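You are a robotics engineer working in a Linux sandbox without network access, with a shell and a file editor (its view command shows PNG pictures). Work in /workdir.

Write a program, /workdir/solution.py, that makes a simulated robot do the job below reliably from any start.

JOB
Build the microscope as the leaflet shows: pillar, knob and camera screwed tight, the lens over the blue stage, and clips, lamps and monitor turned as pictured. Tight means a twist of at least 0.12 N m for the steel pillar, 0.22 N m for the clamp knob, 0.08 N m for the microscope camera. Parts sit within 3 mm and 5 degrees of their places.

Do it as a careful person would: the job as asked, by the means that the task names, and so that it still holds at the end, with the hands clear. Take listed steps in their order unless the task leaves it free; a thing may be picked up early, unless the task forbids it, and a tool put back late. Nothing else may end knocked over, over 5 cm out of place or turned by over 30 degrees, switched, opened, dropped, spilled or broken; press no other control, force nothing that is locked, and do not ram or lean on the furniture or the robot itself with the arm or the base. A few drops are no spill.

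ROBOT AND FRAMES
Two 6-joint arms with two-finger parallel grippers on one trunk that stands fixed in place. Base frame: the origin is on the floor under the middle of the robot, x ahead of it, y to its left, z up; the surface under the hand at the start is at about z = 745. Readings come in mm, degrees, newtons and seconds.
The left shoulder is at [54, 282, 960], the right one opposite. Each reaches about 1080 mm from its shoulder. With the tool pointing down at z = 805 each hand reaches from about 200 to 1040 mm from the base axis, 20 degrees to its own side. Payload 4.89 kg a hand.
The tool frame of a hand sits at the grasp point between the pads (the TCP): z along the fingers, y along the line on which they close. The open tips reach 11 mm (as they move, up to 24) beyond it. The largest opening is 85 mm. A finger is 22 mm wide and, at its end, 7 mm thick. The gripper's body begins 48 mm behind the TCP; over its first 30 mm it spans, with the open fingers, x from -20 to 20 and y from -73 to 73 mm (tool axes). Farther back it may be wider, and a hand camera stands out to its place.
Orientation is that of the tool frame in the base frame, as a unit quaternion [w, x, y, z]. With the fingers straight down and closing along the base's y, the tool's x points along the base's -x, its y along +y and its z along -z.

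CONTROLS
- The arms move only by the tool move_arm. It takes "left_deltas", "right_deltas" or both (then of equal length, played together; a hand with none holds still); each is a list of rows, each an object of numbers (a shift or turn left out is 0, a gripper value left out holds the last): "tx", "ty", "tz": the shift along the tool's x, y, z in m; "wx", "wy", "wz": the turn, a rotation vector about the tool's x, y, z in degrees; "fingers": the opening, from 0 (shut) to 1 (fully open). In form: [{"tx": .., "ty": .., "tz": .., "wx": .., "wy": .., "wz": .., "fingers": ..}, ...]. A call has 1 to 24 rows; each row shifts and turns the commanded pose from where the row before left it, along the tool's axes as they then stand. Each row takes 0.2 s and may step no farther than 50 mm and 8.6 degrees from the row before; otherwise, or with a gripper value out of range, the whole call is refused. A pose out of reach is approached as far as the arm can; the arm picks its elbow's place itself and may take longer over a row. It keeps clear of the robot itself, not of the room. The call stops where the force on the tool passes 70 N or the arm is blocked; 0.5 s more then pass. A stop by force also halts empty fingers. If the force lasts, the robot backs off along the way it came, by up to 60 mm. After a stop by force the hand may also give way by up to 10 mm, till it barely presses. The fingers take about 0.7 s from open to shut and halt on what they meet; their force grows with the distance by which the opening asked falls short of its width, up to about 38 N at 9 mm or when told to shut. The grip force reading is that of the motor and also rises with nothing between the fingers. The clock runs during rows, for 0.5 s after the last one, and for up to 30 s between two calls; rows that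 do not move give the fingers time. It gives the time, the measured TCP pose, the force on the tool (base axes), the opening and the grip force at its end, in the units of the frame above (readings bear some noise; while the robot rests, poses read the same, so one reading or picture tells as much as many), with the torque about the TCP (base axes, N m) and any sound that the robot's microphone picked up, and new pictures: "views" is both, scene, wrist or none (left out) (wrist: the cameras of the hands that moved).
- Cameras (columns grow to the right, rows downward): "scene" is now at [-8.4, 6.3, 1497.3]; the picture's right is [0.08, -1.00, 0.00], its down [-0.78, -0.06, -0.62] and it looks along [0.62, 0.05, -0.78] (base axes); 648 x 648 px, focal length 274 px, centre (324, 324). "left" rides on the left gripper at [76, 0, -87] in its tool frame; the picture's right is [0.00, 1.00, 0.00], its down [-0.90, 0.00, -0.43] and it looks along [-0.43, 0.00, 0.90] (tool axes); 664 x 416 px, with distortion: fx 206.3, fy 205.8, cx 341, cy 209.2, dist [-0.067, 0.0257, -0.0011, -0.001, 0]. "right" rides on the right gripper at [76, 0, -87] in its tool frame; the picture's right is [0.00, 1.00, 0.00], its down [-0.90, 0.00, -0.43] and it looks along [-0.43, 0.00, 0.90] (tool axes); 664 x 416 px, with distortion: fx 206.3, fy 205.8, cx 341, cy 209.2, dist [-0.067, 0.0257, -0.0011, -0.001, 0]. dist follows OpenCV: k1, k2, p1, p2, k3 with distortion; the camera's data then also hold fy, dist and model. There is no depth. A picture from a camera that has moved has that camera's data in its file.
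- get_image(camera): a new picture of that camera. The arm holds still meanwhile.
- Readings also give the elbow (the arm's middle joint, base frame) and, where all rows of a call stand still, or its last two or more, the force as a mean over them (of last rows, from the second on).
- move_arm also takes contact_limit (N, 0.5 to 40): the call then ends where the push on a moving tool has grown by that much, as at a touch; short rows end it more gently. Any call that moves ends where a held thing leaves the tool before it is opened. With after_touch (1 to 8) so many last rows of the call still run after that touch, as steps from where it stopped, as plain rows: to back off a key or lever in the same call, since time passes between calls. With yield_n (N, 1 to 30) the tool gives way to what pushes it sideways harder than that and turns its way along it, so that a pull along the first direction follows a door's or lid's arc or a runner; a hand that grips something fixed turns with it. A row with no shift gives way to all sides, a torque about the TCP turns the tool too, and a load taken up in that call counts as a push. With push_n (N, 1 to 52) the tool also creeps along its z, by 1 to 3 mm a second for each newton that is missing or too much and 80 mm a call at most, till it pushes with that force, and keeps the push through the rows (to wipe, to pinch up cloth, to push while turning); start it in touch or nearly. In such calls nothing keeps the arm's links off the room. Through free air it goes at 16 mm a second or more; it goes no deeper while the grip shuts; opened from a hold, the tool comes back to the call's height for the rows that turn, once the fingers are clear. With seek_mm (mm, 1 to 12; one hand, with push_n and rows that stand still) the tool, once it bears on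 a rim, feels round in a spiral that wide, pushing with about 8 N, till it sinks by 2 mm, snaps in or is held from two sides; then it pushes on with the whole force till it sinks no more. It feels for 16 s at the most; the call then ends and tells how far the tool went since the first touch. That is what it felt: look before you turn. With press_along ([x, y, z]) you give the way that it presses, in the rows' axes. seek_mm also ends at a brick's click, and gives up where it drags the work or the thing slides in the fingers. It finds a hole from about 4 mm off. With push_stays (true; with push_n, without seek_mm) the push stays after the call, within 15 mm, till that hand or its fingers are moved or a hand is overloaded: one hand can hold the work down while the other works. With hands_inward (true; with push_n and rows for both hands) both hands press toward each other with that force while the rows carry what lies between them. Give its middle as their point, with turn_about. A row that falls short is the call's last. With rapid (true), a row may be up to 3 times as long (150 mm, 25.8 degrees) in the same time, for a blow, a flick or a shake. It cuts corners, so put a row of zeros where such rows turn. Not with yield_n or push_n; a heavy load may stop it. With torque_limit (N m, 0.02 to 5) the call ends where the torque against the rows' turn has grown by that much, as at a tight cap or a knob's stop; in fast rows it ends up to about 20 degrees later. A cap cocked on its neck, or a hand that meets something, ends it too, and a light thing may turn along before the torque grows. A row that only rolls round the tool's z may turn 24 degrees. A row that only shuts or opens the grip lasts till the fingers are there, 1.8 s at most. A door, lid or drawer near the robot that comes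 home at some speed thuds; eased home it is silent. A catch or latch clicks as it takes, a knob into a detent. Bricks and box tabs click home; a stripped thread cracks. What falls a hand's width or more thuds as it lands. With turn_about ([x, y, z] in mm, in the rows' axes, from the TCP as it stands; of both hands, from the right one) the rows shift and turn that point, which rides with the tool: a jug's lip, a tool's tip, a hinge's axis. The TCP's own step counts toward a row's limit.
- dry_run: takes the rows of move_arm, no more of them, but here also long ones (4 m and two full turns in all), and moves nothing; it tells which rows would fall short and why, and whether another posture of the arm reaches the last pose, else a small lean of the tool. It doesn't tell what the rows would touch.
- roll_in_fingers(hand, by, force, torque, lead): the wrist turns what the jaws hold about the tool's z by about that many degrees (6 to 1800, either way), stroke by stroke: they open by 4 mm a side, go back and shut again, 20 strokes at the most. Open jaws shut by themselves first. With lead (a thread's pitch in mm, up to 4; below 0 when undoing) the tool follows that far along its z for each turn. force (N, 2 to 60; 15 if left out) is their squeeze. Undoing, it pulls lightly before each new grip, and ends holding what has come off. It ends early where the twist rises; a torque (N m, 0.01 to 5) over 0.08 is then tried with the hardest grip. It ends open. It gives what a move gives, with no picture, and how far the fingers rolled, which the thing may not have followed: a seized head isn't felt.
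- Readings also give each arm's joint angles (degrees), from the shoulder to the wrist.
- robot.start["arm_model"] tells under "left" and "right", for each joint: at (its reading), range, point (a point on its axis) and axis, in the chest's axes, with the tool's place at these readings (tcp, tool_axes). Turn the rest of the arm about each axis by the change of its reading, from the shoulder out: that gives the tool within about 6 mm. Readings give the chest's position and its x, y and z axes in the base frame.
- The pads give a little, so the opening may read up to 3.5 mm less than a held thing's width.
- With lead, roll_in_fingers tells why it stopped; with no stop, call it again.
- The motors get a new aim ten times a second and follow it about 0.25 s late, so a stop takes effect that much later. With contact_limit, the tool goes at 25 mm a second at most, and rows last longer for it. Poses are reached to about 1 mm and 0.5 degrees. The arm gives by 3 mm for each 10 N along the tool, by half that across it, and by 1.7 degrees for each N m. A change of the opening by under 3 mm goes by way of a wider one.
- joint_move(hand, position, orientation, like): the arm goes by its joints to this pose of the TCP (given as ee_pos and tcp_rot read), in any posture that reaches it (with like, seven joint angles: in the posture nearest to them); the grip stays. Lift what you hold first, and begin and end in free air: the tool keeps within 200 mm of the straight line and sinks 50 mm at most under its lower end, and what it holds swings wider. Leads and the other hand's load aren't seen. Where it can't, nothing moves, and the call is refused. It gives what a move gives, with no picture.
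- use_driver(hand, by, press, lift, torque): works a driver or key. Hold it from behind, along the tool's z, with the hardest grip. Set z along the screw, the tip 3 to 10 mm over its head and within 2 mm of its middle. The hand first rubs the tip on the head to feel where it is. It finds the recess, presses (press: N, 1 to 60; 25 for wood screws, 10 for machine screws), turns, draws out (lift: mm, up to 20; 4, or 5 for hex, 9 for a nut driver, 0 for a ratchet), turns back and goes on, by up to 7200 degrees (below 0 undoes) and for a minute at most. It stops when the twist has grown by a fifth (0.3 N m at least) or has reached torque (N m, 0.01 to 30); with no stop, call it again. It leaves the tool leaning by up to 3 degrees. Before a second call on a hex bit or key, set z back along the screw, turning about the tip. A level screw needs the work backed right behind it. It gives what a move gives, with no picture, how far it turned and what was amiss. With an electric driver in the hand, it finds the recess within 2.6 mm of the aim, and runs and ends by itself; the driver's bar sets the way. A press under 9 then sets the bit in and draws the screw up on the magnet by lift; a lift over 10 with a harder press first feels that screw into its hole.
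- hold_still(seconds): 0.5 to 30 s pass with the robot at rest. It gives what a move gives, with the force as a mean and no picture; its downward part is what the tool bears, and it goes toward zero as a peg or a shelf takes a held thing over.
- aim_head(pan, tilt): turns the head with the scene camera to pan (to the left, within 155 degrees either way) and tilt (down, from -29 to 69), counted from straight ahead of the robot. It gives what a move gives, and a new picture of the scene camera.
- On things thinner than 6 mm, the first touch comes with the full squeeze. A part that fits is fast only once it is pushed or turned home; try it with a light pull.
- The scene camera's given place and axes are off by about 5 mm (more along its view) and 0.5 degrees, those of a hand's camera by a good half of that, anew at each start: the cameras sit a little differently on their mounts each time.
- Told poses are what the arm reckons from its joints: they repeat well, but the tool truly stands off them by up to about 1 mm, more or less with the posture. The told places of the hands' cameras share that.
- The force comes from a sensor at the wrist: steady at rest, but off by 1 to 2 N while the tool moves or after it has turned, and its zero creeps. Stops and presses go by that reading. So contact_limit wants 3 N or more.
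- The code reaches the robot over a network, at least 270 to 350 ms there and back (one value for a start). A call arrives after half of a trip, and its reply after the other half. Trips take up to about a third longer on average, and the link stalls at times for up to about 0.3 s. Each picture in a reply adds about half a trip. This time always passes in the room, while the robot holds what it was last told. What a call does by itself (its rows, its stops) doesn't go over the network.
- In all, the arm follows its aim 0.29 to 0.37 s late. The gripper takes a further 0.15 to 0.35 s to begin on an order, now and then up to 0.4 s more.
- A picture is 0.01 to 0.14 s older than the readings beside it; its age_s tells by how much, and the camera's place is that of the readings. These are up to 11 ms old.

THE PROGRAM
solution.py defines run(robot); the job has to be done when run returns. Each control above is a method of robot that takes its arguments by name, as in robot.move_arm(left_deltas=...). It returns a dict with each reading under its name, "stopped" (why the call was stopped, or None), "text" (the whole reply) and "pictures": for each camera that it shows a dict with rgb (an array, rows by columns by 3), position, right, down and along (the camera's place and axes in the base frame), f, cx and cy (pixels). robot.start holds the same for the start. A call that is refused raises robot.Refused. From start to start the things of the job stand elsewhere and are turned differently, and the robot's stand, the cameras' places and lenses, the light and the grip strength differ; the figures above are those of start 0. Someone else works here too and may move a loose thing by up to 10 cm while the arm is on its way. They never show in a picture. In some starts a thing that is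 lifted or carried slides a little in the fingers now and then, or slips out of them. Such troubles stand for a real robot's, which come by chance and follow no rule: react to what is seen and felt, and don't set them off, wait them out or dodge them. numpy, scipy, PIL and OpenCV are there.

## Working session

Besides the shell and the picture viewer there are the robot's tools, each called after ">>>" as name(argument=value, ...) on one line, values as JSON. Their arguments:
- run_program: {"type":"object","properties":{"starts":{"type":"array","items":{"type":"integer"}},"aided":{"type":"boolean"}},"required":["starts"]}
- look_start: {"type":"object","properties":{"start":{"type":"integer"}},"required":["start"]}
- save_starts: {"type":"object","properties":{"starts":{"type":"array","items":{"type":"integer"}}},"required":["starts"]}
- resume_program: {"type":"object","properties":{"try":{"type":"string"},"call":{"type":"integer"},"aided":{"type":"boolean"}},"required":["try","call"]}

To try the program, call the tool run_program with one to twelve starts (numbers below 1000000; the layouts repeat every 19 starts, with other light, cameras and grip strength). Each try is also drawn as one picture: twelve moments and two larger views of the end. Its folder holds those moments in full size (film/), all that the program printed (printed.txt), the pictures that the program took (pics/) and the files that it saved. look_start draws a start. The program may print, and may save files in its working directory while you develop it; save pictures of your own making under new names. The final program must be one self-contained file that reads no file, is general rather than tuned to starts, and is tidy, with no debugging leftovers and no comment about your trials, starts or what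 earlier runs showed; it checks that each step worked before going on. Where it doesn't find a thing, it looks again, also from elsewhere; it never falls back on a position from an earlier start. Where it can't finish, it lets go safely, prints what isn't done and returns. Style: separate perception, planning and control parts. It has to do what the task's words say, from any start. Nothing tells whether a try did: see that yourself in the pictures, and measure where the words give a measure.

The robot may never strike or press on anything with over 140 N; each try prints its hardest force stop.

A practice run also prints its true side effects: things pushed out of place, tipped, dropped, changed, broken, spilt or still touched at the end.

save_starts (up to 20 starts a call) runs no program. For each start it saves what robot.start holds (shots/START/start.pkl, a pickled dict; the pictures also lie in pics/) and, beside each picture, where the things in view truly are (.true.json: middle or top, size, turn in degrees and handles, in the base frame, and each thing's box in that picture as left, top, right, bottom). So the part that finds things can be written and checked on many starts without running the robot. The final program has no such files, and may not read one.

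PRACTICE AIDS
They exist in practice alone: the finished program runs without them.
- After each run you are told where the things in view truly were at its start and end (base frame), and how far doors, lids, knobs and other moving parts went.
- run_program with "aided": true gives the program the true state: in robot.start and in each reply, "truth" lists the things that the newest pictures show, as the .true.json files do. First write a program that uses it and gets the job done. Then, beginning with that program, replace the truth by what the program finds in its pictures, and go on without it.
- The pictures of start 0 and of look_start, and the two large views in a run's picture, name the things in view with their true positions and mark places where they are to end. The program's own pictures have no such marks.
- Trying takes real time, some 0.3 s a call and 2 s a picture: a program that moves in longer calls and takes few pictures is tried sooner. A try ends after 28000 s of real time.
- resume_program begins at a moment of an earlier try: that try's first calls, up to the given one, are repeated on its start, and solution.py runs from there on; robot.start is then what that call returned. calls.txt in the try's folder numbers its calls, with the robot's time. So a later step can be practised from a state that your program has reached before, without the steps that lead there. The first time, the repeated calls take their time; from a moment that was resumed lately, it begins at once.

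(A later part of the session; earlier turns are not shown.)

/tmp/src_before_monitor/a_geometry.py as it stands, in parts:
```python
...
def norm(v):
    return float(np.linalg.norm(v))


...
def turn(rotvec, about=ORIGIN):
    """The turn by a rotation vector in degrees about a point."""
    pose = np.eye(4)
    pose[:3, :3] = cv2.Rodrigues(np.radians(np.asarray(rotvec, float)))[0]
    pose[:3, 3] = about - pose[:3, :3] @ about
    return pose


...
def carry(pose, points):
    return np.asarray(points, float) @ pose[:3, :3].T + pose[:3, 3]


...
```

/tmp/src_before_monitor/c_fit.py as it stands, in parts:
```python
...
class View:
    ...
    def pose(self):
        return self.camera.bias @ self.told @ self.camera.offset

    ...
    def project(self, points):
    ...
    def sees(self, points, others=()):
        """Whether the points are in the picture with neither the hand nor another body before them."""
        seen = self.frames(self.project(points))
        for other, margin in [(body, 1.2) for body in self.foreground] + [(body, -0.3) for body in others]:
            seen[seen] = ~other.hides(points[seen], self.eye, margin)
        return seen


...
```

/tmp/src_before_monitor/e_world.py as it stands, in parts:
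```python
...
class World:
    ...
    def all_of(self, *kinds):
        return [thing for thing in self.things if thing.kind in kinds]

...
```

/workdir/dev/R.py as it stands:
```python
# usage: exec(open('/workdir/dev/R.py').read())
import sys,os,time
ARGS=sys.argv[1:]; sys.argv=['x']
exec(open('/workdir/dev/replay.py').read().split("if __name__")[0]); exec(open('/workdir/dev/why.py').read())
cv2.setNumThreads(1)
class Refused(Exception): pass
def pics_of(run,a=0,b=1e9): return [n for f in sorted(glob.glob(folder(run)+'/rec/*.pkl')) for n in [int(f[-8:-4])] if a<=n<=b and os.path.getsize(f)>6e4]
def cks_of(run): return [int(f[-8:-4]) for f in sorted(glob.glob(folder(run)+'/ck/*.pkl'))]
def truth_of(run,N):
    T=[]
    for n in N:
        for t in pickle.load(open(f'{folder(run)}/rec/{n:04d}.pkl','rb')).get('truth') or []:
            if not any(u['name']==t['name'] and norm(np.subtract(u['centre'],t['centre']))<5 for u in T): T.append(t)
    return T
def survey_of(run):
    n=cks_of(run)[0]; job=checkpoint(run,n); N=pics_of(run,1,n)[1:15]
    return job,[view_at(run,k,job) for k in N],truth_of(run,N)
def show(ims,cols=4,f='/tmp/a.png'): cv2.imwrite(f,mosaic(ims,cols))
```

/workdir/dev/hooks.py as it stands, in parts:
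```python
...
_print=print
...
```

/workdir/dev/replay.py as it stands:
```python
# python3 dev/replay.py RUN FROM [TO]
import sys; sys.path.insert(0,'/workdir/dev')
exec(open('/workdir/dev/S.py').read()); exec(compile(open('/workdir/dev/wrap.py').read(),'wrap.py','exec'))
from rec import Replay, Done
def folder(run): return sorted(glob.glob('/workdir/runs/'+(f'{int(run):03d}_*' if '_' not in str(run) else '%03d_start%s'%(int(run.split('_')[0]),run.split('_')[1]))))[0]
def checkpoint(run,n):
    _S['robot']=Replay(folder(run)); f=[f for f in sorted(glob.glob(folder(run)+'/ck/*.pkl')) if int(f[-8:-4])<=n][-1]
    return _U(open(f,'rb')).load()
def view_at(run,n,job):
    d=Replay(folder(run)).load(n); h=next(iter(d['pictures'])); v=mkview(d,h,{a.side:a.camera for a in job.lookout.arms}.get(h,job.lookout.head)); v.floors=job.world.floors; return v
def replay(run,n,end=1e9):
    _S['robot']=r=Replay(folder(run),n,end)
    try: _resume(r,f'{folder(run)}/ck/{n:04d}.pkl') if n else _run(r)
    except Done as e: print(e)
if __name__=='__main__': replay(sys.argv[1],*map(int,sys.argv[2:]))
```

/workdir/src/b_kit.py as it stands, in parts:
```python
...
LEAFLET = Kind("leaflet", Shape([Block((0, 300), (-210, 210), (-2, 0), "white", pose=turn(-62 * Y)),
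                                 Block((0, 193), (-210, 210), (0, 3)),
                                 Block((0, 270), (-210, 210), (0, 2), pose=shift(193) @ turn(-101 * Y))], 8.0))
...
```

>>> run_program(starts=[114,115,116,117,118,119,120,122], aided=false)

```text
start 114: the program ran to its end; ended at 2657 s after 880 calls; force stops 0; side effects: none; picture: runs/025_start114/film.png
truly, at the start (base frame, mm): microscope base middle [422.0, 20.0, 764.0], turned 95.0 degrees; stage plate middle [370.0, 370.0, 766.0], turned -90.0 degrees; stage clip middle [394.0, 164.0, 754.0], turned -58.0 degrees; spot lamp middle [375.0, 480.0, 753.0], turned -110.0 degrees; stage clip middle [531.0, 511.0, 754.0], turned 78.0 degrees; spot lamp middle [434.0, 430.0, 762.0], turned -109.0 degrees; spacer sleeve middle [749.0, -257.0, 790.0], turned 70.0 degrees; focus arm middle [432.0, -298.0, 775.0], turned 33.0 degrees; brass washer middle [370.0, 265.0, 764.0], turned -90.0 degrees; zoom lens middle [601.0, 50.0, 791.0], turned 62.0 degrees; small monitor middle [572.0, 325.0, 814.0], turned -90.0 degrees; steel pillar middle [560.0, -140.0, 828.0], turned -90.0 degrees; clamp knob middle [306.0, -240.0, 754.0], turned 84.0 degrees; microscope camera middle [647.0, -199.0, 767.0], turned 100.0 degrees; parts board middle [462.0, -225.0, 756.0], turned -90.0 degrees; microscope leaflet middle [769.0, 50.0, 878.0], turned -90.0 degrees
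truly, at the end (base frame, mm): microscope base middle [422.0, 20.0, 764.0], turned 95.0 degrees; stage plate middle [446.0, 21.0, 767.0], turned -136.0 degrees; stage clip middle [449.0, -16.0, 773.0], turned 96.0 degrees; spot lamp middle [408.0, -36.0, 803.0], turned 56.0 degrees; stage clip middle [443.0, 59.0, 773.0], turned -85.0 degrees; spot lamp middle [398.0, 71.0, 803.0], turned -48.0 degrees; spacer sleeve middle [347.0, 13.0, 817.0], turned 101.0 degrees; focus arm middle [395.0, 48.0, 881.0], turned 96.0 degrees; brass washer middle [346.0, 13.0, 903.0], turned -124.0 degrees; zoom lens middle [445.0, 22.0, 870.0], turned 43.0 degrees; small monitor middle [338.0, 90.0, 935.0], turned 96.0 degrees; steel pillar middle [346.0, 13.0, 845.0], turned -57.0 degrees; clamp knob middle [346.0, 13.0, 914.0], turned 87.0 degrees; microscope camera middle [445.0, 22.0, 934.0], turned -143.0 degrees; parts board middle [463.0, -225.0, 756.0], turned -90.0 degrees; peg board middle [463.0, 315.0, 759.0], turned -90.0 degrees
END calls 881 pictures 162 real 1900 cpu 178 mem 296

start 115: the program ran to its end; ended at 2839 s after 948 calls; force stops 0; side effects: none; picture: runs/025_start115/film.png
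truly, at the start (base frame, mm): microscope base middle [595.0, 34.0, 764.0], turned -95.0 degrees; stage plate middle [520.0, 320.0, 766.0], turned -90.0 degrees; stage clip middle [730.0, 435.0, 754.0], turned -136.0 degrees; spot lamp middle [584.0, 398.0, 758.0], turned -145.0 degrees; stage clip middle [441.0, 238.0, 754.0], turned -166.0 degrees; spot lamp middle [789.0, 247.0, 753.0], turned -76.0 degrees; spacer sleeve middle [533.0, -121.0, 790.0], turned 18.0 degrees; focus arm middle [510.0, -361.0, 775.0], turned -69.0 degrees; brass washer middle [520.0, 215.0, 764.0], turned -90.0 degrees; zoom lens middle [765.0, -323.0, 766.0], turned 91.0 degrees; small monitor middle [722.0, 275.0, 814.0], turned -90.0 degrees; steel pillar middle [671.0, -223.0, 828.0], turned -93.0 degrees; clamp knob middle [448.0, 112.0, 754.0], turned 167.0 degrees; microscope camera middle [623.0, -128.0, 768.0], turned -116.0 degrees; peg board middle [613.0, 265.0, 759.0], turned -90.0 degrees; parts board middle [569.0, -303.0, 756.0], turned -93.0 degrees
truly, at the end (base frame, mm): microscope base middle [595.0, 34.0, 764.0], turned -95.0 degrees; stage plate middle [572.0, 36.0, 767.0], turned -115.0 degrees; stage clip middle [568.0, -1.0, 773.0], turned 84.0 degrees; spot lamp middle [609.0, -22.0, 803.0], turned 124.0 degrees; stage clip middle [574.0, 73.0, 773.0], turned -95.0 degrees; spot lamp middle [618.0, 87.0, 803.0], turned -136.0 degrees; spacer sleeve middle [671.0, 27.0, 817.0], turned 18.0 degrees; focus arm middle [616.0, 2.0, 881.0], turned -95.0 degrees; brass washer middle [671.0, 27.0, 903.0], turned -104.0 degrees; zoom lens middle [572.0, 37.0, 870.0], turned 98.0 degrees; small monitor middle [663.0, -50.0, 935.0], turned -95.0 degrees; clamp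 knob middle [671.0, 27.0, 914.0], turned 131.0 degrees; microscope camera middle [572.0, 37.0, 934.0], turned -123.0 degrees; parts board middle [569.0, -303.0, 756.0], turned -93.0 degrees; peg board middle [613.0, 265.0, 759.0], turned -90.0 degrees
END calls 949 pictures 181 real 1966 cpu 199 mem 300

start 116: the program ran to its end; ended at 2645 s after 857 calls; force stops 0; side effects: none; picture: runs/025_start116/film.png
truly, at the start (base frame, mm): microscope base middle [531.0, 68.0, 764.0], turned -77.0 degrees; stage plate middle [461.0, 371.0, 766.0], turned -92.0 degrees; stage clip middle [609.0, 495.0, 754.0], turned -41.0 degrees; spot lamp middle [541.0, 287.0, 763.0], turned 72.0 degrees; stage clip middle [449.0, 212.0, 764.0], turned 21.0 degrees; spot lamp middle [366.0, 242.0, 753.0], turned -2.0 degrees; spacer sleeve middle [714.0, 102.0, 790.0], turned 167.0 degrees; focus arm middle [516.0, -318.0, 775.0], turned -72.0 degrees; brass washer middle [458.0, 266.0, 764.0], turned -92.0 degrees; zoom lens middle [538.0, -108.0, 801.0], turned -120.0 degrees; small monitor middle [662.0, 320.0, 814.0], turned -92.0 degrees; steel pillar middle [659.0, -126.0, 828.0], turned -91.0 degrees; clamp knob middle [748.0, -247.0, 754.0], turned -106.0 degrees; microscope camera middle [379.0, -144.0, 768.0], turned 83.0 degrees; parts board middle [559.0, -209.0, 756.0], turned -91.0 degrees; peg board middle [552.0, 313.0, 759.0], turned -92.0 degrees
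truly, at the end (base frame, mm): microscope base middle [531.0, 68.0, 764.0], turned -77.0 degrees; stage plate middle [508.0, 62.0, 767.0], turned -129.0 degrees; stage clip middle [499.0, 99.0, 773.0], turned -78.0 degrees; spot lamp middle [561.0, 19.0, 803.0], turned 141.0 degrees; stage clip middle [516.0, 26.0, 773.0], turned 103.0 degrees; spot lamp middle [538.0, 125.0, 803.0], turned -114.0 degrees; spacer sleeve middle [605.0, 85.0, 817.0], turned 173.0 degrees; focus arm middle [561.0, 44.0, 882.0], turned -78.0 degrees; brass washer middle [606.0, 84.0, 903.0], turned -103.0 degrees; zoom lens middle [508.0, 63.0, 870.0], turned -159.0 degrees; small monitor middle [621.0, 9.0, 935.0], turned -77.0 degrees; clamp knob middle [605.0, 85.0, 914.0], turned -114.0 degrees; microscope camera middle [508.0, 63.0, 935.0], turned 42.0 degrees; peg board middle [552.0, 313.0, 759.0], turned -92.0 degrees; parts board middle [559.0, -209.0, 756.0], turned -91.0 degrees
END calls 858 pictures 164 real 2004 cpu 168 mem 295

start 117: the program ran to its end; ended at 2361 s after 792 calls; force stops 0; side effects: none; picture: runs/025_start117/film.png
truly, at the start (base frame, mm): microscope base middle [592.0, 87.0, 764.0], turned -92.0 degrees; stage plate middle [470.0, 420.0, 766.0], turned -90.0 degrees; stage clip middle [759.0, 329.0, 754.0], turned -46.0 degrees; spot lamp middle [365.0, 326.0, 753.0], turned -5.0 degrees; stage clip middle [474.0, 222.0, 754.0], turned -83.0 degrees; spot lamp middle [576.0, 533.0, 753.0], turned 143.0 degrees; spacer sleeve middle [416.0, -99.0, 800.0], turned -129.0 degrees; focus arm middle [404.0, -262.0, 775.0], turned -71.0 degrees; brass washer middle [470.0, 315.0, 764.0], turned -90.0 degrees; zoom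 lens middle [770.0, -336.0, 791.0], turned -62.0 degrees; small monitor middle [672.0, 375.0, 814.0], turned -90.0 degrees; steel pillar middle [629.0, -132.0, 828.0], turned -90.0 degrees; clamp knob middle [447.0, 7.0, 754.0], turned 16.0 degrees; microscope camera middle [545.0, -296.0, 778.0], turned -178.0 degrees; parts board middle [532.0, -217.0, 756.0], turned -90.0 degrees; peg board middle [563.0, 365.0, 759.0], turned -90.0 degrees
truly, at the end (base frame, mm): microscope base middle [592.0, 87.0, 764.0], turned -92.0 degrees; stage plate middle [568.0, 88.0, 767.0], turned -129.0 degrees; stage clip middle [566.0, 51.0, 773.0], turned 89.0 degrees; spot lamp middle [612.0, 141.0, 803.0], turned -131.0 degrees; stage clip middle [569.0, 126.0, 773.0], turned -93.0 degrees; spot lamp middle [608.0, 32.0, 803.0], turned 127.0 degrees; spacer sleeve middle [667.0, 84.0, 817.0], turned -121.0 degrees; focus arm middle [614.0, 56.0, 881.0], turned -92.0 degrees; brass washer middle [668.0, 84.0, 903.0], turned -121.0 degrees; zoom lens middle [568.0, 89.0, 870.0], turned -62.0 degrees; small monitor middle [664.0, 7.0, 935.0], turned -92.0 degrees; clamp knob middle [667.0, 84.0, 914.0], turned -18.0 degrees; microscope camera middle [568.0, 89.0, 934.0], turned -167.0 degrees; parts board middle [532.0, -217.0, 756.0], turned -90.0 degrees; peg board middle [563.0, 365.0, 759.0], turned -90.0 degrees
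END calls 793 pictures 150 real 1803 cpu 161 mem 298

start 118: the program ran to its end; ended at 2651 s after 917 calls; force stops 0; side effects: none; picture: runs/025_start118/film.png
truly, at the start (base frame, mm): microscope base middle [412.0, 32.0, 764.0], turned -61.0 degrees; stage plate middle [346.0, 370.0, 766.0], turned -87.0 degrees; stage clip middle [698.0, 339.0, 754.0], turned 157.0 degrees; spot lamp middle [394.0, 205.0, 759.0], turned -76.0 degrees; stage clip middle [431.0, 414.0, 764.0], turned -83.0 degrees; spot lamp middle [499.0, 233.0, 763.0], turned -174.0 degrees; spacer sleeve middle [627.0, 26.0, 790.0], turned -116.0 degrees; focus arm middle [505.0, -458.0, 765.0], turned -22.0 degrees; brass washer middle [350.0, 265.0, 764.0], turned -87.0 degrees; zoom lens middle [581.0, -263.0, 801.0], turned -56.0 degrees; small monitor middle [549.0, 334.0, 814.0], turned -87.0 degrees; steel pillar middle [560.0, -140.0, 828.0], turned -90.0 degrees; clamp knob middle [296.0, -213.0, 754.0], turned 41.0 degrees; microscope camera middle [624.0, -134.0, 769.0], turned -134.0 degrees; microscope leaflet middle [777.0, 33.0, 878.0], turned -90.0 degrees; parts board middle [463.0, -225.0, 756.0], turned -90.0 degrees
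truly, at the end (base frame, mm): microscope base middle [413.0, 32.0, 764.0], turned -61.0 degrees; stage plate middle [392.0, 20.0, 767.0], turned -146.0 degrees; stage clip middle [373.0, 53.0, 773.0], turned -61.0 degrees; spot lamp middle [455.0, -6.0, 803.0], turned 157.0 degrees; stage clip middle [410.0, -13.0, 773.0], turned 119.0 degrees; spot lamp middle [402.0, 88.0, 803.0], turned -100.0 degrees; spacer sleeve middle [479.0, 69.0, 817.0], turned -101.0 degrees; focus arm middle [448.0, 18.0, 882.0], turned -61.0 degrees; brass washer middle [479.0, 69.0, 903.0], turned -104.0 degrees; zoom lens middle [392.0, 22.0, 870.0], turned -52.0 degrees; small monitor middle [516.0, 1.0, 935.0], turned -62.0 degrees; steel pillar middle [479.0, 69.0, 845.0], turned -61.0 degrees; clamp knob middle [479.0, 69.0, 914.0], turned 28.0 degrees; microscope camera middle [392.0, 21.0, 935.0], turned -134.0 degrees; parts board middle [462.0, -225.0, 756.0], turned -90.0 degrees; peg board middle [440.0, 319.0, 759.0], turned -87.0 degrees
END calls 918 pictures 175 real 1970 cpu 196 mem 296

start 119: the program ran to its end; ended at 2666 s after 869 calls; force stops 0; side effects: none; picture: runs/025_start119/film.png
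truly, at the start (base frame, mm): microscope base middle [516.0, -29.0, 764.0], turned -97.0 degrees; stage plate middle [450.0, 270.0, 766.0], turned -94.0 degrees; stage clip middle [661.0, 308.0, 764.0], turned 173.0 degrees; spot lamp middle [734.0, 153.0, 753.0], turned -159.0 degrees; stage clip middle [432.0, 110.0, 764.0], turned 3.0 degrees; spot lamp middle [697.0, 241.0, 760.0], turned 88.0 degrees; spacer sleeve middle [662.0, 45.0, 790.0], turned 180.0 degrees; focus arm middle [470.0, -441.0, 775.0], turned -117.0 degrees; brass washer middle [444.0, 165.0, 764.0], turned -94.0 degrees; zoom lens middle [692.0, -145.0, 791.0], turned -118.0 degrees; small monitor middle [649.0, 212.0, 814.0], turned -94.0 degrees; steel pillar middle [660.0, -240.0, 828.0], turned -90.0 degrees; clamp knob middle [404.0, -221.0, 754.0], turned -5.0 degrees; microscope camera middle [743.0, -297.0, 768.0], turned 101.0 degrees; peg board middle [539.0, 209.0, 759.0], turned -94.0 degrees; parts board middle [563.0, -325.0, 756.0], turned -90.0 degrees
truly, at the end (base frame, mm): microscope base middle [516.0, -29.0, 764.0], turned -97.0 degrees; stage plate middle [493.0, -27.0, 767.0], turned -129.0 degrees; stage clip middle [487.0, -64.0, 773.0], turned 84.0 degrees; spot lamp middle [542.0, 21.0, 803.0], turned -133.0 degrees; stage clip middle [497.0, 11.0, 773.0], turned -98.0 degrees; spot lamp middle [528.0, -85.0, 803.0], turned 120.0 degrees; spacer sleeve middle [591.0, -39.0, 817.0], turned 170.0 degrees; focus arm middle [536.0, -62.0, 881.0], turned -97.0 degrees; brass washer middle [592.0, -39.0, 903.0], turned -109.0 degrees; zoom lens middle [493.0, -26.0, 870.0], turned -134.0 degrees; small monitor middle [581.0, -117.0, 935.0], turned -97.0 degrees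; clamp knob middle [591.0, -39.0, 914.0], turned -39.0 degrees; microscope camera middle [493.0, -26.0, 935.0], turned 102.0 degrees; parts board middle [562.0, -325.0, 756.0], turned -90.0 degrees; peg board middle [539.0, 209.0, 759.0], turned -94.0 degrees
END calls 870 pictures 159 real 1923 cpu 177 mem 294

start 120: the program ran to its end; ended at 2866 s after 968 calls; force stops 0; side effects: none; picture: runs/025_start120/film.png
truly, at the start (base frame, mm): microscope base middle [371.0, -36.0, 764.0], turned 98.0 degrees; stage plate middle [331.0, 360.0, 766.0], turned -98.0 degrees; stage clip middle [355.0, 243.0, 764.0], turned 86.0 degrees; spot lamp middle [577.0, 275.0, 759.0], turned 80.0 degrees; stage clip middle [470.0, 102.0, 754.0], turned -178.0 degrees; spot lamp middle [566.0, 318.0, 759.0], turned 35.0 degrees; spacer sleeve middle [291.0, -314.0, 800.0], turned 16.0 degrees; focus arm middle [321.0, -416.0, 775.0], turned -167.0 degrees; brass washer middle [317.0, 256.0, 764.0], turned -98.0 degrees; zoom lens middle [522.0, -291.0, 801.0], turned -18.0 degrees; small monitor middle [526.0, 288.0, 814.0], turned -98.0 degrees; steel pillar middle [485.0, -222.0, 828.0], turned -80.0 degrees; clamp knob middle [557.0, 20.0, 754.0], turned -23.0 degrees; microscope camera middle [439.0, -357.0, 778.0], turned -172.0 degrees; microscope leaflet middle [710.0, -72.0, 878.0], turned -94.0 degrees; parts board middle [405.0, -323.0, 756.0], turned -80.0 degrees
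truly, at the end (base frame, mm): microscope base middle [371.0, -36.0, 764.0], turned 98.0 degrees; stage plate middle [395.0, -32.0, 767.0], turned -143.0 degrees; stage clip middle [390.0, 4.0, 773.0], turned -81.0 degrees; spot lamp middle [345.0, 15.0, 803.0], turned -43.0 degrees; stage clip middle [400.0, -70.0, 773.0], turned 98.0 degrees; spot lamp middle [360.0, -92.0, 803.0], turned 61.0 degrees; spacer sleeve middle [296.0, -47.0, 817.0], turned 53.0 degrees; focus arm middle [343.0, -9.0, 881.0], turned 98.0 degrees; brass washer middle [295.0, -47.0, 903.0], turned -124.0 degrees; zoom lens middle [394.0, -33.0, 870.0], turned -10.0 degrees; small monitor middle [285.0, 31.0, 935.0], turned 98.0 degrees; steel pillar middle [296.0, -47.0, 845.0], turned -40.0 degrees; clamp knob middle [296.0, -47.0, 914.0], turned -40.0 degrees; microscope camera middle [394.0, -33.0, 934.0], turned -157.0 degrees; parts board middle [405.0, -323.0, 756.0], turned -80.0 degrees; peg board middle [416.0, 293.0, 759.0], turned -98.0 degrees
END calls 969 pictures 176 real 2106 cpu 219 mem 303

start 122: the program ran to its end; ended at 3180 s after 1065 calls; force stops 0; side effects: none; picture: runs/025_start122/film.png
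truly, at the start (base frame, mm): microscope base middle [585.0, -18.0, 764.0], turned -96.0 degrees; stage plate middle [557.0, 271.0, 766.0], turned -91.0 degrees; stage clip middle [542.0, 89.0, 765.0], turned 179.0 degrees; spot lamp middle [483.0, 329.0, 758.0], turned -153.0 degrees; stage clip middle [883.0, 182.0, 754.0], turned 123.0 degrees; spot lamp middle [656.0, 319.0, 759.0], turned -4.0 degrees; spacer sleeve middle [754.0, -82.0, 790.0], turned -177.0 degrees; focus arm middle [809.0, -432.0, 779.0], turned -145.0 degrees; brass washer middle [555.0, 166.0, 764.0], turned -91.0 degrees; zoom lens middle [488.0, -212.0, 791.0], turned -155.0 degrees; small monitor middle [758.0, 222.0, 814.0], turned -91.0 degrees; steel pillar middle [799.0, -242.0, 828.0], turned -92.0 degrees; clamp knob middle [631.0, -193.0, 760.0], turned -153.0 degrees; microscope camera middle [610.0, -262.0, 778.0], turned 11.0 degrees; parts board middle [699.0, -324.0, 756.0], turned -92.0 degrees; peg board middle [648.0, 214.0, 759.0], turned -91.0 degrees
truly, at the end (base frame, mm): microscope base middle [585.0, -19.0, 764.0], turned -97.0 degrees; stage plate middle [561.0, -17.0, 767.0], turned -111.0 degrees; stage clip middle [557.0, -54.0, 773.0], turned 83.0 degrees; spot lamp middle [598.0, -75.0, 803.0], turned 120.0 degrees; stage clip middle [566.0, 21.0, 773.0], turned -96.0 degrees; spot lamp middle [610.0, 32.0, 803.0], turned -133.0 degrees; spacer sleeve middle [661.0, -28.0, 817.0], turned -175.0 degrees; focus arm middle [605.0, -52.0, 881.0], turned -97.0 degrees; brass washer middle [661.0, -28.0, 903.0], turned -102.0 degrees; zoom lens middle [562.0, -16.0, 870.0], turned -174.0 degrees; small monitor middle [651.0, -105.0, 935.0], turned -97.0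 degrees; clamp knob middle [660.0, -28.0, 914.0], turned 173.0 degrees; microscope camera middle [562.0, -16.0, 934.0], turned 8.0 degrees; peg board middle [648.0, 214.0, 759.0], turned -91.0 degrees; parts board middle [699.0, -324.0, 756.0], turned -92.0 degrees
END calls 1066 pictures 197 real 2192 cpu 266 mem 295
```

```bash
cd /workdir; ls runs/025_start114; for r in 114 115 116 117 118 119 120 122; do echo == $r; grep "!!\|twist\|ROOM\|SEEK\|SURVEY" runs/025_start$r/trace.txt | cut -c1-100 | tr '\n' ';'; echo; done; cat dev/tight.py; OMP_NUM_THREADS=1 python3 dev/tight.py 025 2>&1 | cut -c1-260
```

```text
calls.txt
ck
film
film.png
pics
printed.txt
rec
replies.txt
solution.py
trace.txt
== 114
   2 SURVEY; 105 !! Mishap: the stage clip was not where it had been seen.; 177   SEEK [  0.    3.3 -14.1]; 246   SEEK [  0.7  -0.4 -15. ]; 320   SEEK [ -1.6  -0.3 -20.4]; 448   SEEK [ -1.6  -1.  -78.8]; 768 twist 0.14 push 18; 880 !! END calls 881 pictures 162 real 1900 cpu 178 mem 296;
== 115
   2 SURVEY; 255 !! Mishap: the spot lamp slid in the fingers.; 717 twist 0.20 push 17; 948 !! END calls 949 pictures 181 real 1966 cpu 199 mem 300;
== 116
   2 SURVEY; 112   SEEK [ -1.1   3.2 -14.1]; 182 !! Mishap: the spot lamp slid in the fingers.; 410   SEEK [ -1.    0.  -16.9]; 687 twist 0.10 push 20; 689 !! Mishap: the microscope camera did not come tight.; 715 twist 0.17 push 21; 857 !! END calls 858 pictures 164 real 2004 cpu 168 mem 295;
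== 117
   2 SURVEY; 126   SEEK [  0.2   3.4 -14.3]; 207 !! Mishap: the spot lamp slid in the fingers.; 245   SEEK [ -1.3   1.9 -20.3]; 411   SEEK [ -1.2  -1.  -76.5]; 683 twist 0.14 push 18; 792 !! END calls 793 pictures 150 real 1803 cpu 161 mem 298;
== 118
   2 SURVEY; 135 !! Mishap: the stage clip was not where it had been seen.; 272   SEEK [  0.4   1.4 -18. ]; 315   SEEK [  1.4   0.5 -20.6]; 472   SEEK [  1.    1.1 -29.3]; 531   SEEK [  0.2   1.1 -13.1]; 718 twist 0.18 push 15; 917 !! END calls 918 pictures 175 real 1970 cpu 196 mem 296;
== 119
   2 SURVEY; 113   SEEK [ -0.5   3.3 -14.4]; 188 !! Mishap: the spot lamp slid in the fingers.; 224 !! Mishap: the spot lamp slid in the fingers.; 256 !! Mishap: the spot lamp slipped out of the fingers.; 296   SEEK [ 0.4 -0.1 -6.9]; 461   SEEK [ -1.2   0.3 -20.9]; 737 twist 0.21 push 20; 869 !! END calls 870 pictures 159 real 1923 cpu 177 mem 294;
== 120
   2 SURVEY; 185   SEEK [  0.1   3.1 -14.1]; 260   SEEK [-0.3  0.5 -6.3]; 354 !! Mishap: the spot lamp slid in the fingers.; 550   SEEK [  0.3  -0.1 -50.5]; 592   SEEK [  0.5  -0.6 -14.9]; 816 twist 0.19 push 16; 968 !! END calls 969 pictures 176 real 2106 cpu 219 mem 303;
== 122
   2 SURVEY; 165 !! Mishap: the stage clip slid in the fingers.; 197 !! Mishap: the stage clip was not where it had been seen.; 350   SEEK [ -1.5   2.2 -20.1]; 867 twist 0.21 push 20; 932   SEEK [-1.5  0.5 -0.8];1065 !! END calls 1066 pictures 197 real 2192 cpu 266 mem 295;
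import glob,pickle,re,os,sys
w=lambda a:(a+180)%360-180
for f in sorted(sum([glob.glob('/workdir/runs/%s*/trace.txt'%p) for p in sys.argv[1:]],[])):
    L=open(f).read().split('\n'); d=f[:-10]; ld=lambda n:pickle.load(open(f'{d}/rec/{n:04d}.pkl','rb'))
    P=[int(l[:4]) for l in L if ' pinch 20 ' in l]
    if not P: continue
    r=ld(P[0]); cur=None; R={}
    for l in L:
        if ' == ' in l: cur=l.split()[-2]
        if ' roll ' in l or 'twist' in l: R.setdefault(cur,[]).append(int(l[:4]))
    N=[int(g[-8:-4]) for g in sorted(glob.glob(d+'/rec/*.pkl')) if os.path.getsize(g)>6e4 and int(g[-8:-4])>P[0]]
    Y={};y={}
    for n in N:
        y=dict(y,**{t['name'].split()[-1]:t['yaw'] for t in ld(n).get('truth') or []}); Y[n]=y
    out=''
    for k,h in (('pillar','base'),('knob','pillar'),('camera','lens')):
        if k not in R or k not in y: continue
        rel=lambda n:Y[n][k]-Y[n][h]
        a=max(n for n in N if n<R[k][0]); b=[n for n in N if n>R[k][-1]]
        if b: out+=' %s %+.0f end %+.0f;'%(k,w(rel(b[0])-rel(a)),w(rel(b[-1])-rel(a)))
    print(d[-11:],'%.0f'%max(r['left_grasp_force'],r['right_grasp_force']),out,[l.split()[2] for l in L if 'twist' in l])
25_start114 42  ['0.14']
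25_start115 26  ['0.20']
25_start116 39  ['0.10', '0.17']
25_start117 27  ['0.14']
25_start118 40  ['0.18']
25_start119 24  ['0.21']
25_start120 24  ['0.19']
25_start122 29  ['0.21']
```

View /workdir/runs/025_start115/film.png

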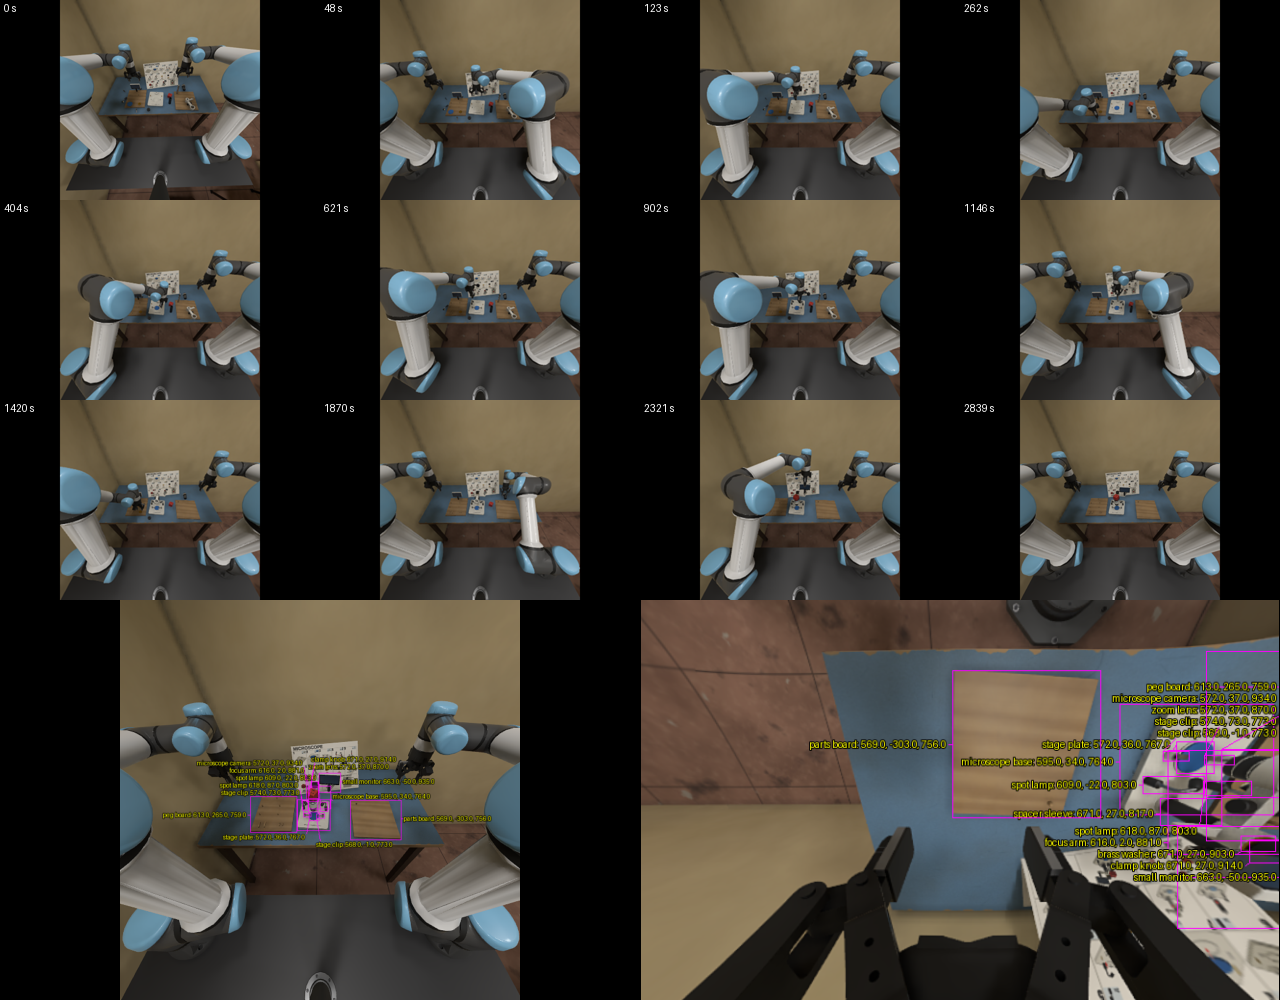

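```bash
cd /workdir; cat src/i_*.py; sed -n 1,30p src/a_*.py; ls runs/025_start115/pics | tail -8; ls data pics | head -30
```

```text
# ======================================================================================
# Control: one arm
# ======================================================================================

MOST_ROWS = 24
LONGEST_STEP, WIDEST_TURN = 45.0, 8.4


class Mishap(Exception):
    """A step went otherwise than planned."""


class Impasse(Mishap):
    """Trying again would not help."""


class Slip(Mishap):
    """The held part has left the fingers."""


def row_between(a, b):
    change = inverse(a) @ b
    return dict(zip(("tx", "ty", "tz", "wx", "wy", "wz"), map(float, [*change[:3, 3] / 1000, *rotvec_of(change)])))


class Arm:
    """Moves one arm. Rows count from the commanded pose, which the robot doesn't tell, so `aim` keeps track of it."""

    def __init__(self, robot, side):
        self.robot, self.side = robot, side
        self.kinematics = Kinematics(robot.start["arm_model"][side], np.array(robot.start["chest position"]))
        self.camera = Camera()
        self.load, self.hold = None, None
        self.haven = None       # the last pose in free air, to go back to after a mishap
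        self.note(robot.start)
        self.aim = self.told

    def note(self, reply):
        w, x, y, z = reply[f"{self.side}_tcp_rot"]
        rotvec = Rotation.from_quat([x, y, z, w]).as_rotvec(degrees=True)
        self.told = shift(*reply[f"{self.side}_ee_pos"]) @ turn(rotvec)
        self.opening = reply[f"{self.side}_opening"]
        self.force, self.torque = (np.array(reply[f"{self.side}_{name}"]) for name in ("wrist_force", "torque"))

    @property
    def pose(self):
        return self.camera.bias @ self.told

    @property
    def aimed(self):
        return self.camera.bias @ self.aim

    @property
    def hand(self):
        return Body(gripper_shape(round(self.opening)), self.pose)

    @property
    def carried(self):
        """Balls, in the tool's frame, that cover the hand and its load."""
        load = [balls(carry(inverse(self.hold.tool), self.load.shape.skin), 0)] if self.load else []
        return np.vstack([hand_balls(round(self.opening))] + load)

    def send(self, rows, **options):
        reply = self.robot.move_arm(**{f"{self.side}_deltas": rows}, **options)
        self.note(reply)
        if self.load:
            self.load.pose = self.pose @ inverse(self.hold.tool)
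        return reply

    def check_load(self):
        if self.load and self.opening < self.hold.width - min(6, self.hold.width * 0.7):
            raise Slip(f"the {self.load.kind.name} slipped out of the fingers")

    def follow(self, poses, **options):
        """Sends the tool through the poses, and tells whether it got to the last one without a touch."""
        aims = [self.aim]
        for pose in poses:
            aims += between(aims[-1], inverse(self.camera.bias) @ pose, LONGEST_STEP, WIDEST_TURN)
        for first in range(0, len(aims) - 1, MOST_ROWS):
            stretch = aims[first:first + MOST_ROWS + 1]
            reply = self.send([row_between(a, b) for a, b in zip(stretch, stretch[1:])], **options)
            stop, self.aim = reply["stopped"], stretch[-1]
            if stop and "row's line" in stop:
                line = [pose for a, b in zip(stretch, stretch[1:]) for pose in [a] + between(a, b, 0.1, 0.1)]
                self.aim = min(line, key=lambda pose: norm((pose - self.told) * [50, 50, 50, 1]))
            elif stop:
                self.aim = self.told
            if stop and "asked" in stop:
                return False
            if stop:
                self.send([{}] * 4)
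            self.check_load()
            if stop:
                raise Mishap(stop)
            if "out of reach" in reply["text"] and max(gap(self.aim, self.told)) > 4:
                self.haven = self.camera.bias @ stretch[0]
                raise Mishap("a pose was out of reach")
        return True

    def travel(self, corners, step=35.0):
        """Goes by the corners through free air. The longer the way, the more the aim is corrected by the readings."""
        poses = [self.aimed]
        for corner in corners:
            if max(gap(poses[-1], corner)) > 0.3:
                poses += self.kinematics.route(poses[-1], corner, step)
        self.follow(poses[1:] + poses[-1:])
        length = sum(gap(a, b)[0] for a, b in zip(poses, poses[1:]))
        error, share = inverse(self.aim) @ self.told, 0.35 + 0.55 * ramp(length, 30, 300)
        self.aim = self.aim @ shift(*share * error[:3, 3]) @ turn(0.35 * rotvec_of(error))

    def creep(self, goal, step, force=5.0):
        """Goes straight toward the goal till something is touched; tells whether it got there."""
        return self.follow(between(self.aimed, goal, step, 2.0), contact_limit=force)

    def set_fingers(self, *openings):
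        self.send([{"fingers": float(np.clip(opening / FULL_OPENING, 0, 1))} for opening in openings] + [{}])

    def pinch(self, width):
        """Shuts the fingers gently, and tells whether they met something of this width."""
        self.set_fingers(*(width + spare for spare in (3.5, 0, -4, -12)))
        self.send([{}])
        return -min(4.5, 0.7 * width) < self.opening - width < 2.5

    def seek(self, force):
        """Feels round for the hole under the load and pushes the load into it."""
        down = [float(part) for part in -self.pose[2, :3]]
        self.send([{}] * 4, push_n=force, seek_mm=3.5, press_along=down)
        self.aim = self.told
        self.check_load()

    def roll(self, angle, thread):
        """Screws what is between the fingers, and tells whether it came tight."""
        reply = self.robot.roll_in_fingers(hand=self.side, by=angle, force=30, torque=thread.torque,
                                           lead=float(np.copysign(thread.pitch, angle)))
        self.note(reply)
        self.aim = self.told
        if reply["stopped"] and "twist" not in reply["stopped"]:
            raise Mishap(reply["stopped"])
        return bool(reply["stopped"])

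    def press_and_twist(self, force):
        """Turns what the fingers hold by a little while bearing on it, and gives the wrist's torque at the end."""
        self.send([{"wz": 1.5}] * 20, push_n=force, push_stays=True)
        self.aim = self.told
        return self.torque[2]

    def can_reach(self, corners):
        """Asks the robot whether the arm gets to these poses without meeting itself."""
        poses = [self.aimed]
        for corner in corners:
            if max(gap(poses[-1], corner)) > 0.3:
                poses += self.kinematics.route(poses[-1], corner, 400, 100)[2:-3] + [corner]
        rows = [row_between(a, b) for a, b in zip(poses, poses[1:])][:MOST_ROWS] or [{}]
        return "fall short" not in self.robot.dry_run(**{f"{self.side}_deltas": rows})["text"]

    def picture(self, floors):
        picture = self.send([{}], views="wrist")["pictures"][self.side]
        self.check_load()
        return View(picture, self.camera, Body(self.hand.shape, self.told), floors)
"""Builds the board microscope of the leaflet with two arms.

Parts of the file: geometry and shapes, perception, planning, control, and the job itself.
Lengths are in mm, angles in degrees, poses are 4 x 4 matrices.
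"""
import heapq
import itertools
from dataclasses import dataclass, field, replace
from functools import cached_property, lru_cache

import cv2
import numpy as np
from scipy.spatial import cKDTree
from scipy.spatial.transform import Rotation

# ======================================================================================
# Geometry
# ======================================================================================

X, Y, Z = np.eye(3)
ORIGIN = np.zeros(3)


def unit(v):
    v = np.asarray(v, float)
    return v / np.maximum(np.linalg.norm(v, axis=-1, keepdims=True), 1e-9)


def norm(v):
    return float(np.linalg.norm(v))
985_left.json
985_left.png
989_left.json
989_left.png
993_left.json
993_left.png
997_left.json
997_left.png
data:
hand_15_38.pkl
hand_15_39.pkl
hand_15_40.pkl
hand_15_41.pkl
hand_15_42.pkl
hand_15_43.pkl
hand_15_44.pkl
hand_15_45.pkl

pics:
```

```bash
cd /workdir; cat > /tmp/t2.py <<'EOF'
exec(open('/workdir/dev/R.py').read())
run='25_115'; job=checkpoint(run,cks_of(run)[-1]); L=job.world.all_of(LEAFLET)[0]
P=L.pose@turn(-62*Y)
u,v=np.meshgrid(np.linspace(210,-210,1260),np.linspace(300,0,900))
pts=carry(P,np.stack([v,u,0*u],-1).reshape(-1,3))
best=np.zeros(len(pts)); img=np.zeros((len(pts),3),np.uint8)
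sub_=pts[::997]
for n in pics_of(run,3):
    try: w=view_at(run,n,job)
    except Exception as e: continue
    if w.sees(sub_).mean()<0.25: continue
    px=w.project(pts).reshape(900,1260,2).astype(np.float32)
    a=np.linalg.norm(np.gradient(px,axis=0),axis=-1); b=np.linalg.norm(np.gradient(px,axis=1),axis=-1)
    small=pts.reshape(900,1260,3)[::10,::10].reshape(-1,3)
    ok=cv2.resize(cv2.erode(w.sees(small,job.world.assembly).reshape(90,126).astype(np.uint8),np.ones((5,5))),(1260,900),interpolation=0)
    q=(np.minimum(a,b)*ok).ravel()
    c=cv2.remap(w.rgb,px,None,cv2.INTER_CUBIC).reshape(-1,3)
    m=q>best*1.1; img[m]=c[m]; best[m]=q[m]
cv2.imwrite('/tmp/a.png',img.reshape(900,1260,3)[...,::-1])
N=pics_of(run)[-12:]
cv2.imwrite('/tmp/b.png',np.vstack([np.hstack([view_at(run,n,job).rgb for n in N[i:i+2]]) for i in (0,8)])[...,::-1])
EOF
OMP_NUM_THREADS=1 python3 /tmp/t2.py; ls /tmp/*leaf* dev/*leaf* 2>/dev/null
```

```text
(no output)
```

View /tmp/a.png

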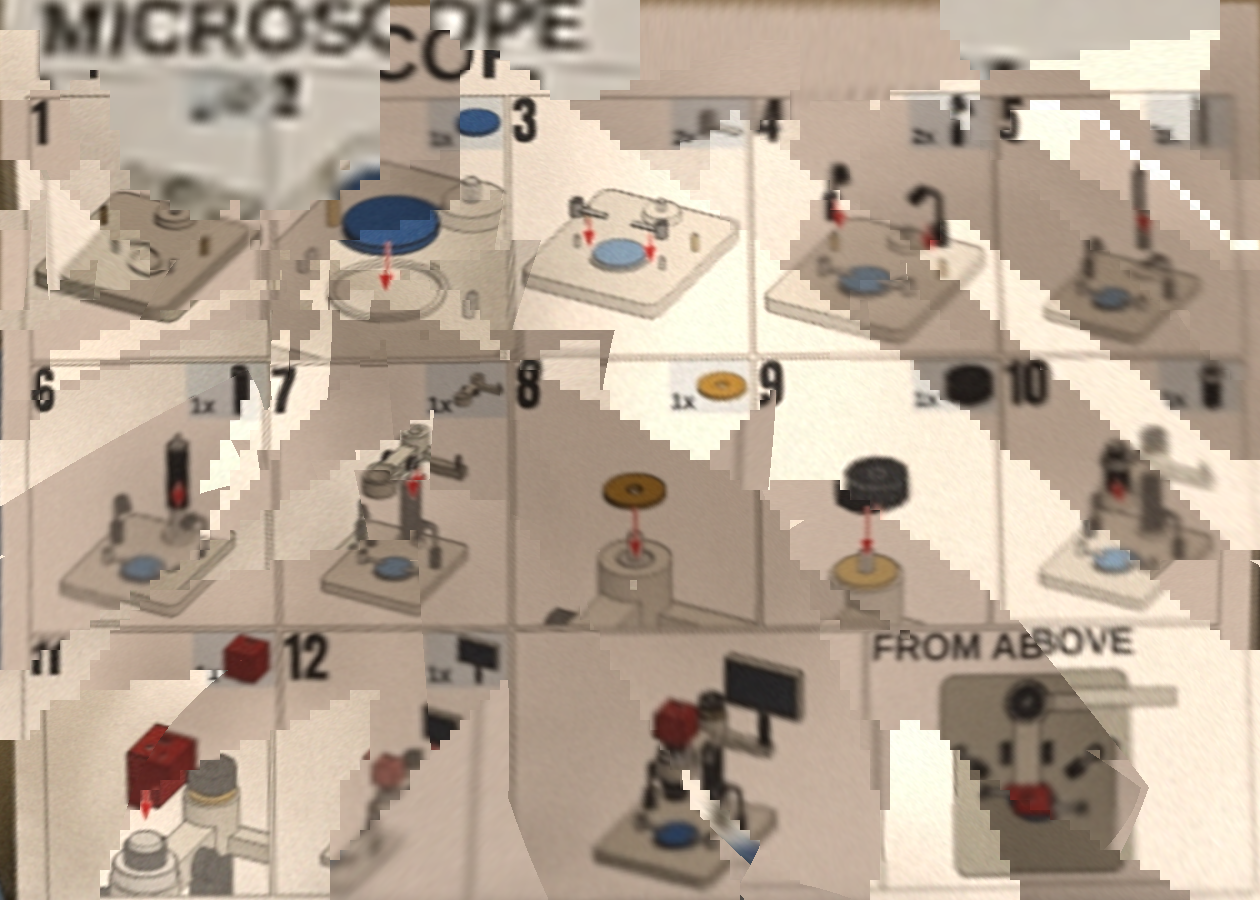

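View /tmp/b.png

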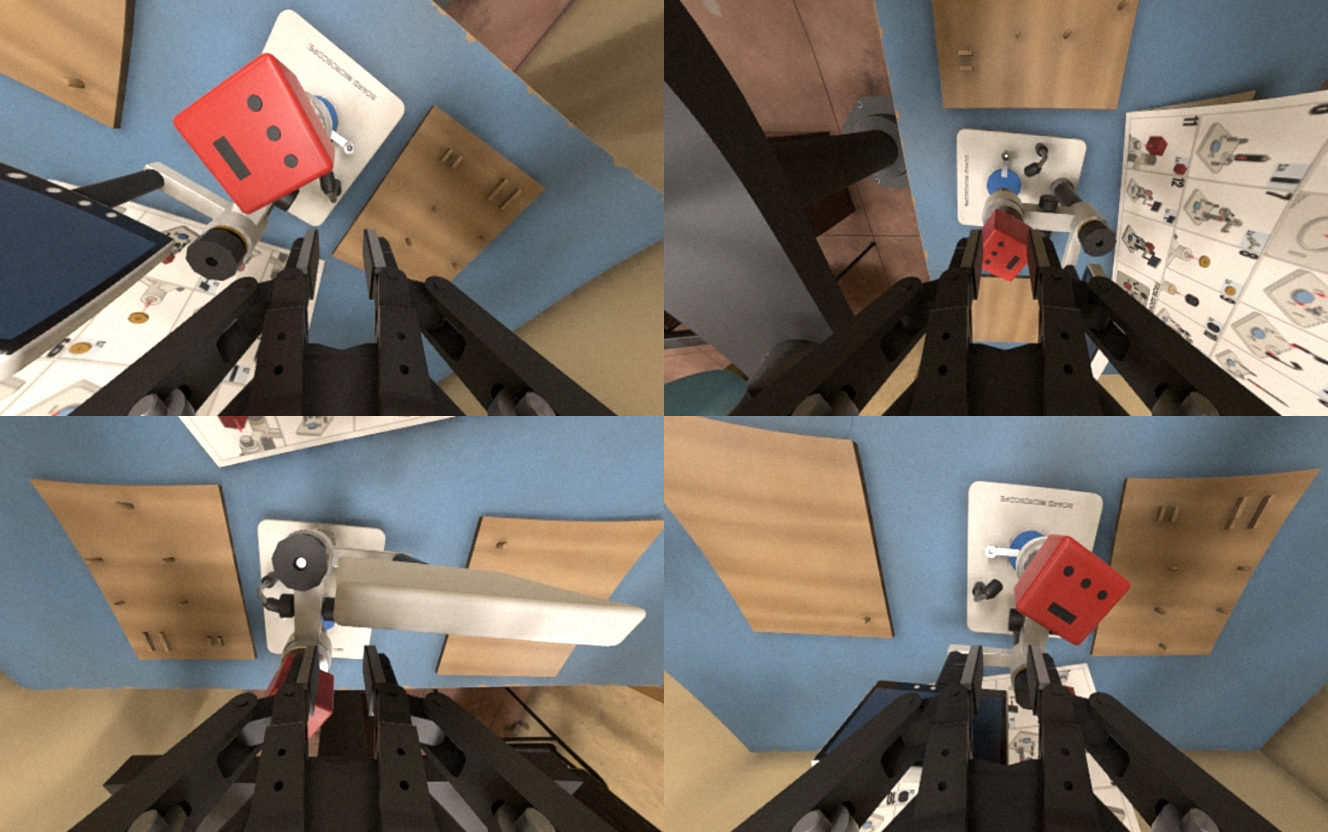

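```bash
cd /workdir; cat > /tmp/t3.py <<'EOF'
exec(open('/workdir/dev/R.py').read())
out=[]
for run in ['25_115','25_116','25_117','25_119','25_122','25_118','23_78','23_90','23_87']:
    job=checkpoint(run,cks_of(run)[-1]); L=job.world.all_of(LEAFLET)[0]
    P=L.pose@turn(-62*Y)
    u,v=np.meshgrid(np.linspace(-70,-210,1120),np.linspace(105,-10,920))
    pts=carry(P,np.stack([v,u,0*u],-1).reshape(-1,3))
    sub_=pts.reshape(920,1120,3)[250:750:50,250:800:50].reshape(-1,3)
    for n in pics_of(run,3):
        try: w=view_at(run,n,job)
        except Exception as e: continue
        if w.sees(sub_).mean()<0.99: continue
        px=w.project(sub_).reshape(10,11,2)
        a=np.linalg.norm(np.gradient(px,axis=0),axis=-1).mean(); b=np.linalg.norm(np.gradient(px,axis=1),axis=-1).mean()
        if min(a,b)>6: out.append((min(a,b),run,n,cv2.remap(w.rgb,w.project(pts).reshape(920,1120,2).astype(np.float32),None,cv2.INTER_CUBIC)))
        out=sorted(out,key=lambda o:-o[0])[:30]
_print([(round(o[0],1),o[1],o[2]) for o in out])
pickle.dump(out,open('/tmp/panel.pkl','wb'))
cv2.imwrite('/tmp/a.png',np.vstack([np.hstack([cv2.resize(o[3],(448,368)) for o in out[i:i+3]]) for i in (0,3,6)])[...,::-1])
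EOF
OMP_NUM_THREADS=1 python3 /tmp/t3.py | cut -c1-600
```

```text
[(np.float64(9.1), '23_78', 722), (np.float64(8.8), '23_78', 755), (np.float64(8.6), '23_78', 662), (np.float64(8.2), '23_87', 222), (np.float64(8.2), '25_118', 437), (np.float64(8.2), '23_87', 394), (np.float64(8.1), '25_118', 636), (np.float64(8.1), '25_116', 516), (np.float64(8.1), '23_87', 296), (np.float64(7.6), '25_119', 841), (np.float64(7.6), '25_117', 282), (np.float64(7.5), '23_90', 532), (np.float64(7.4), '25_119', 507), (np.float64(7.4), '25_119', 413), (np.float64(7.2), '25_118', 673), (np.float64(7.2), '25_119', 746), (np.float64(7.2), '23_78', 711), (np.float64(7.1), '23_90', 60
```

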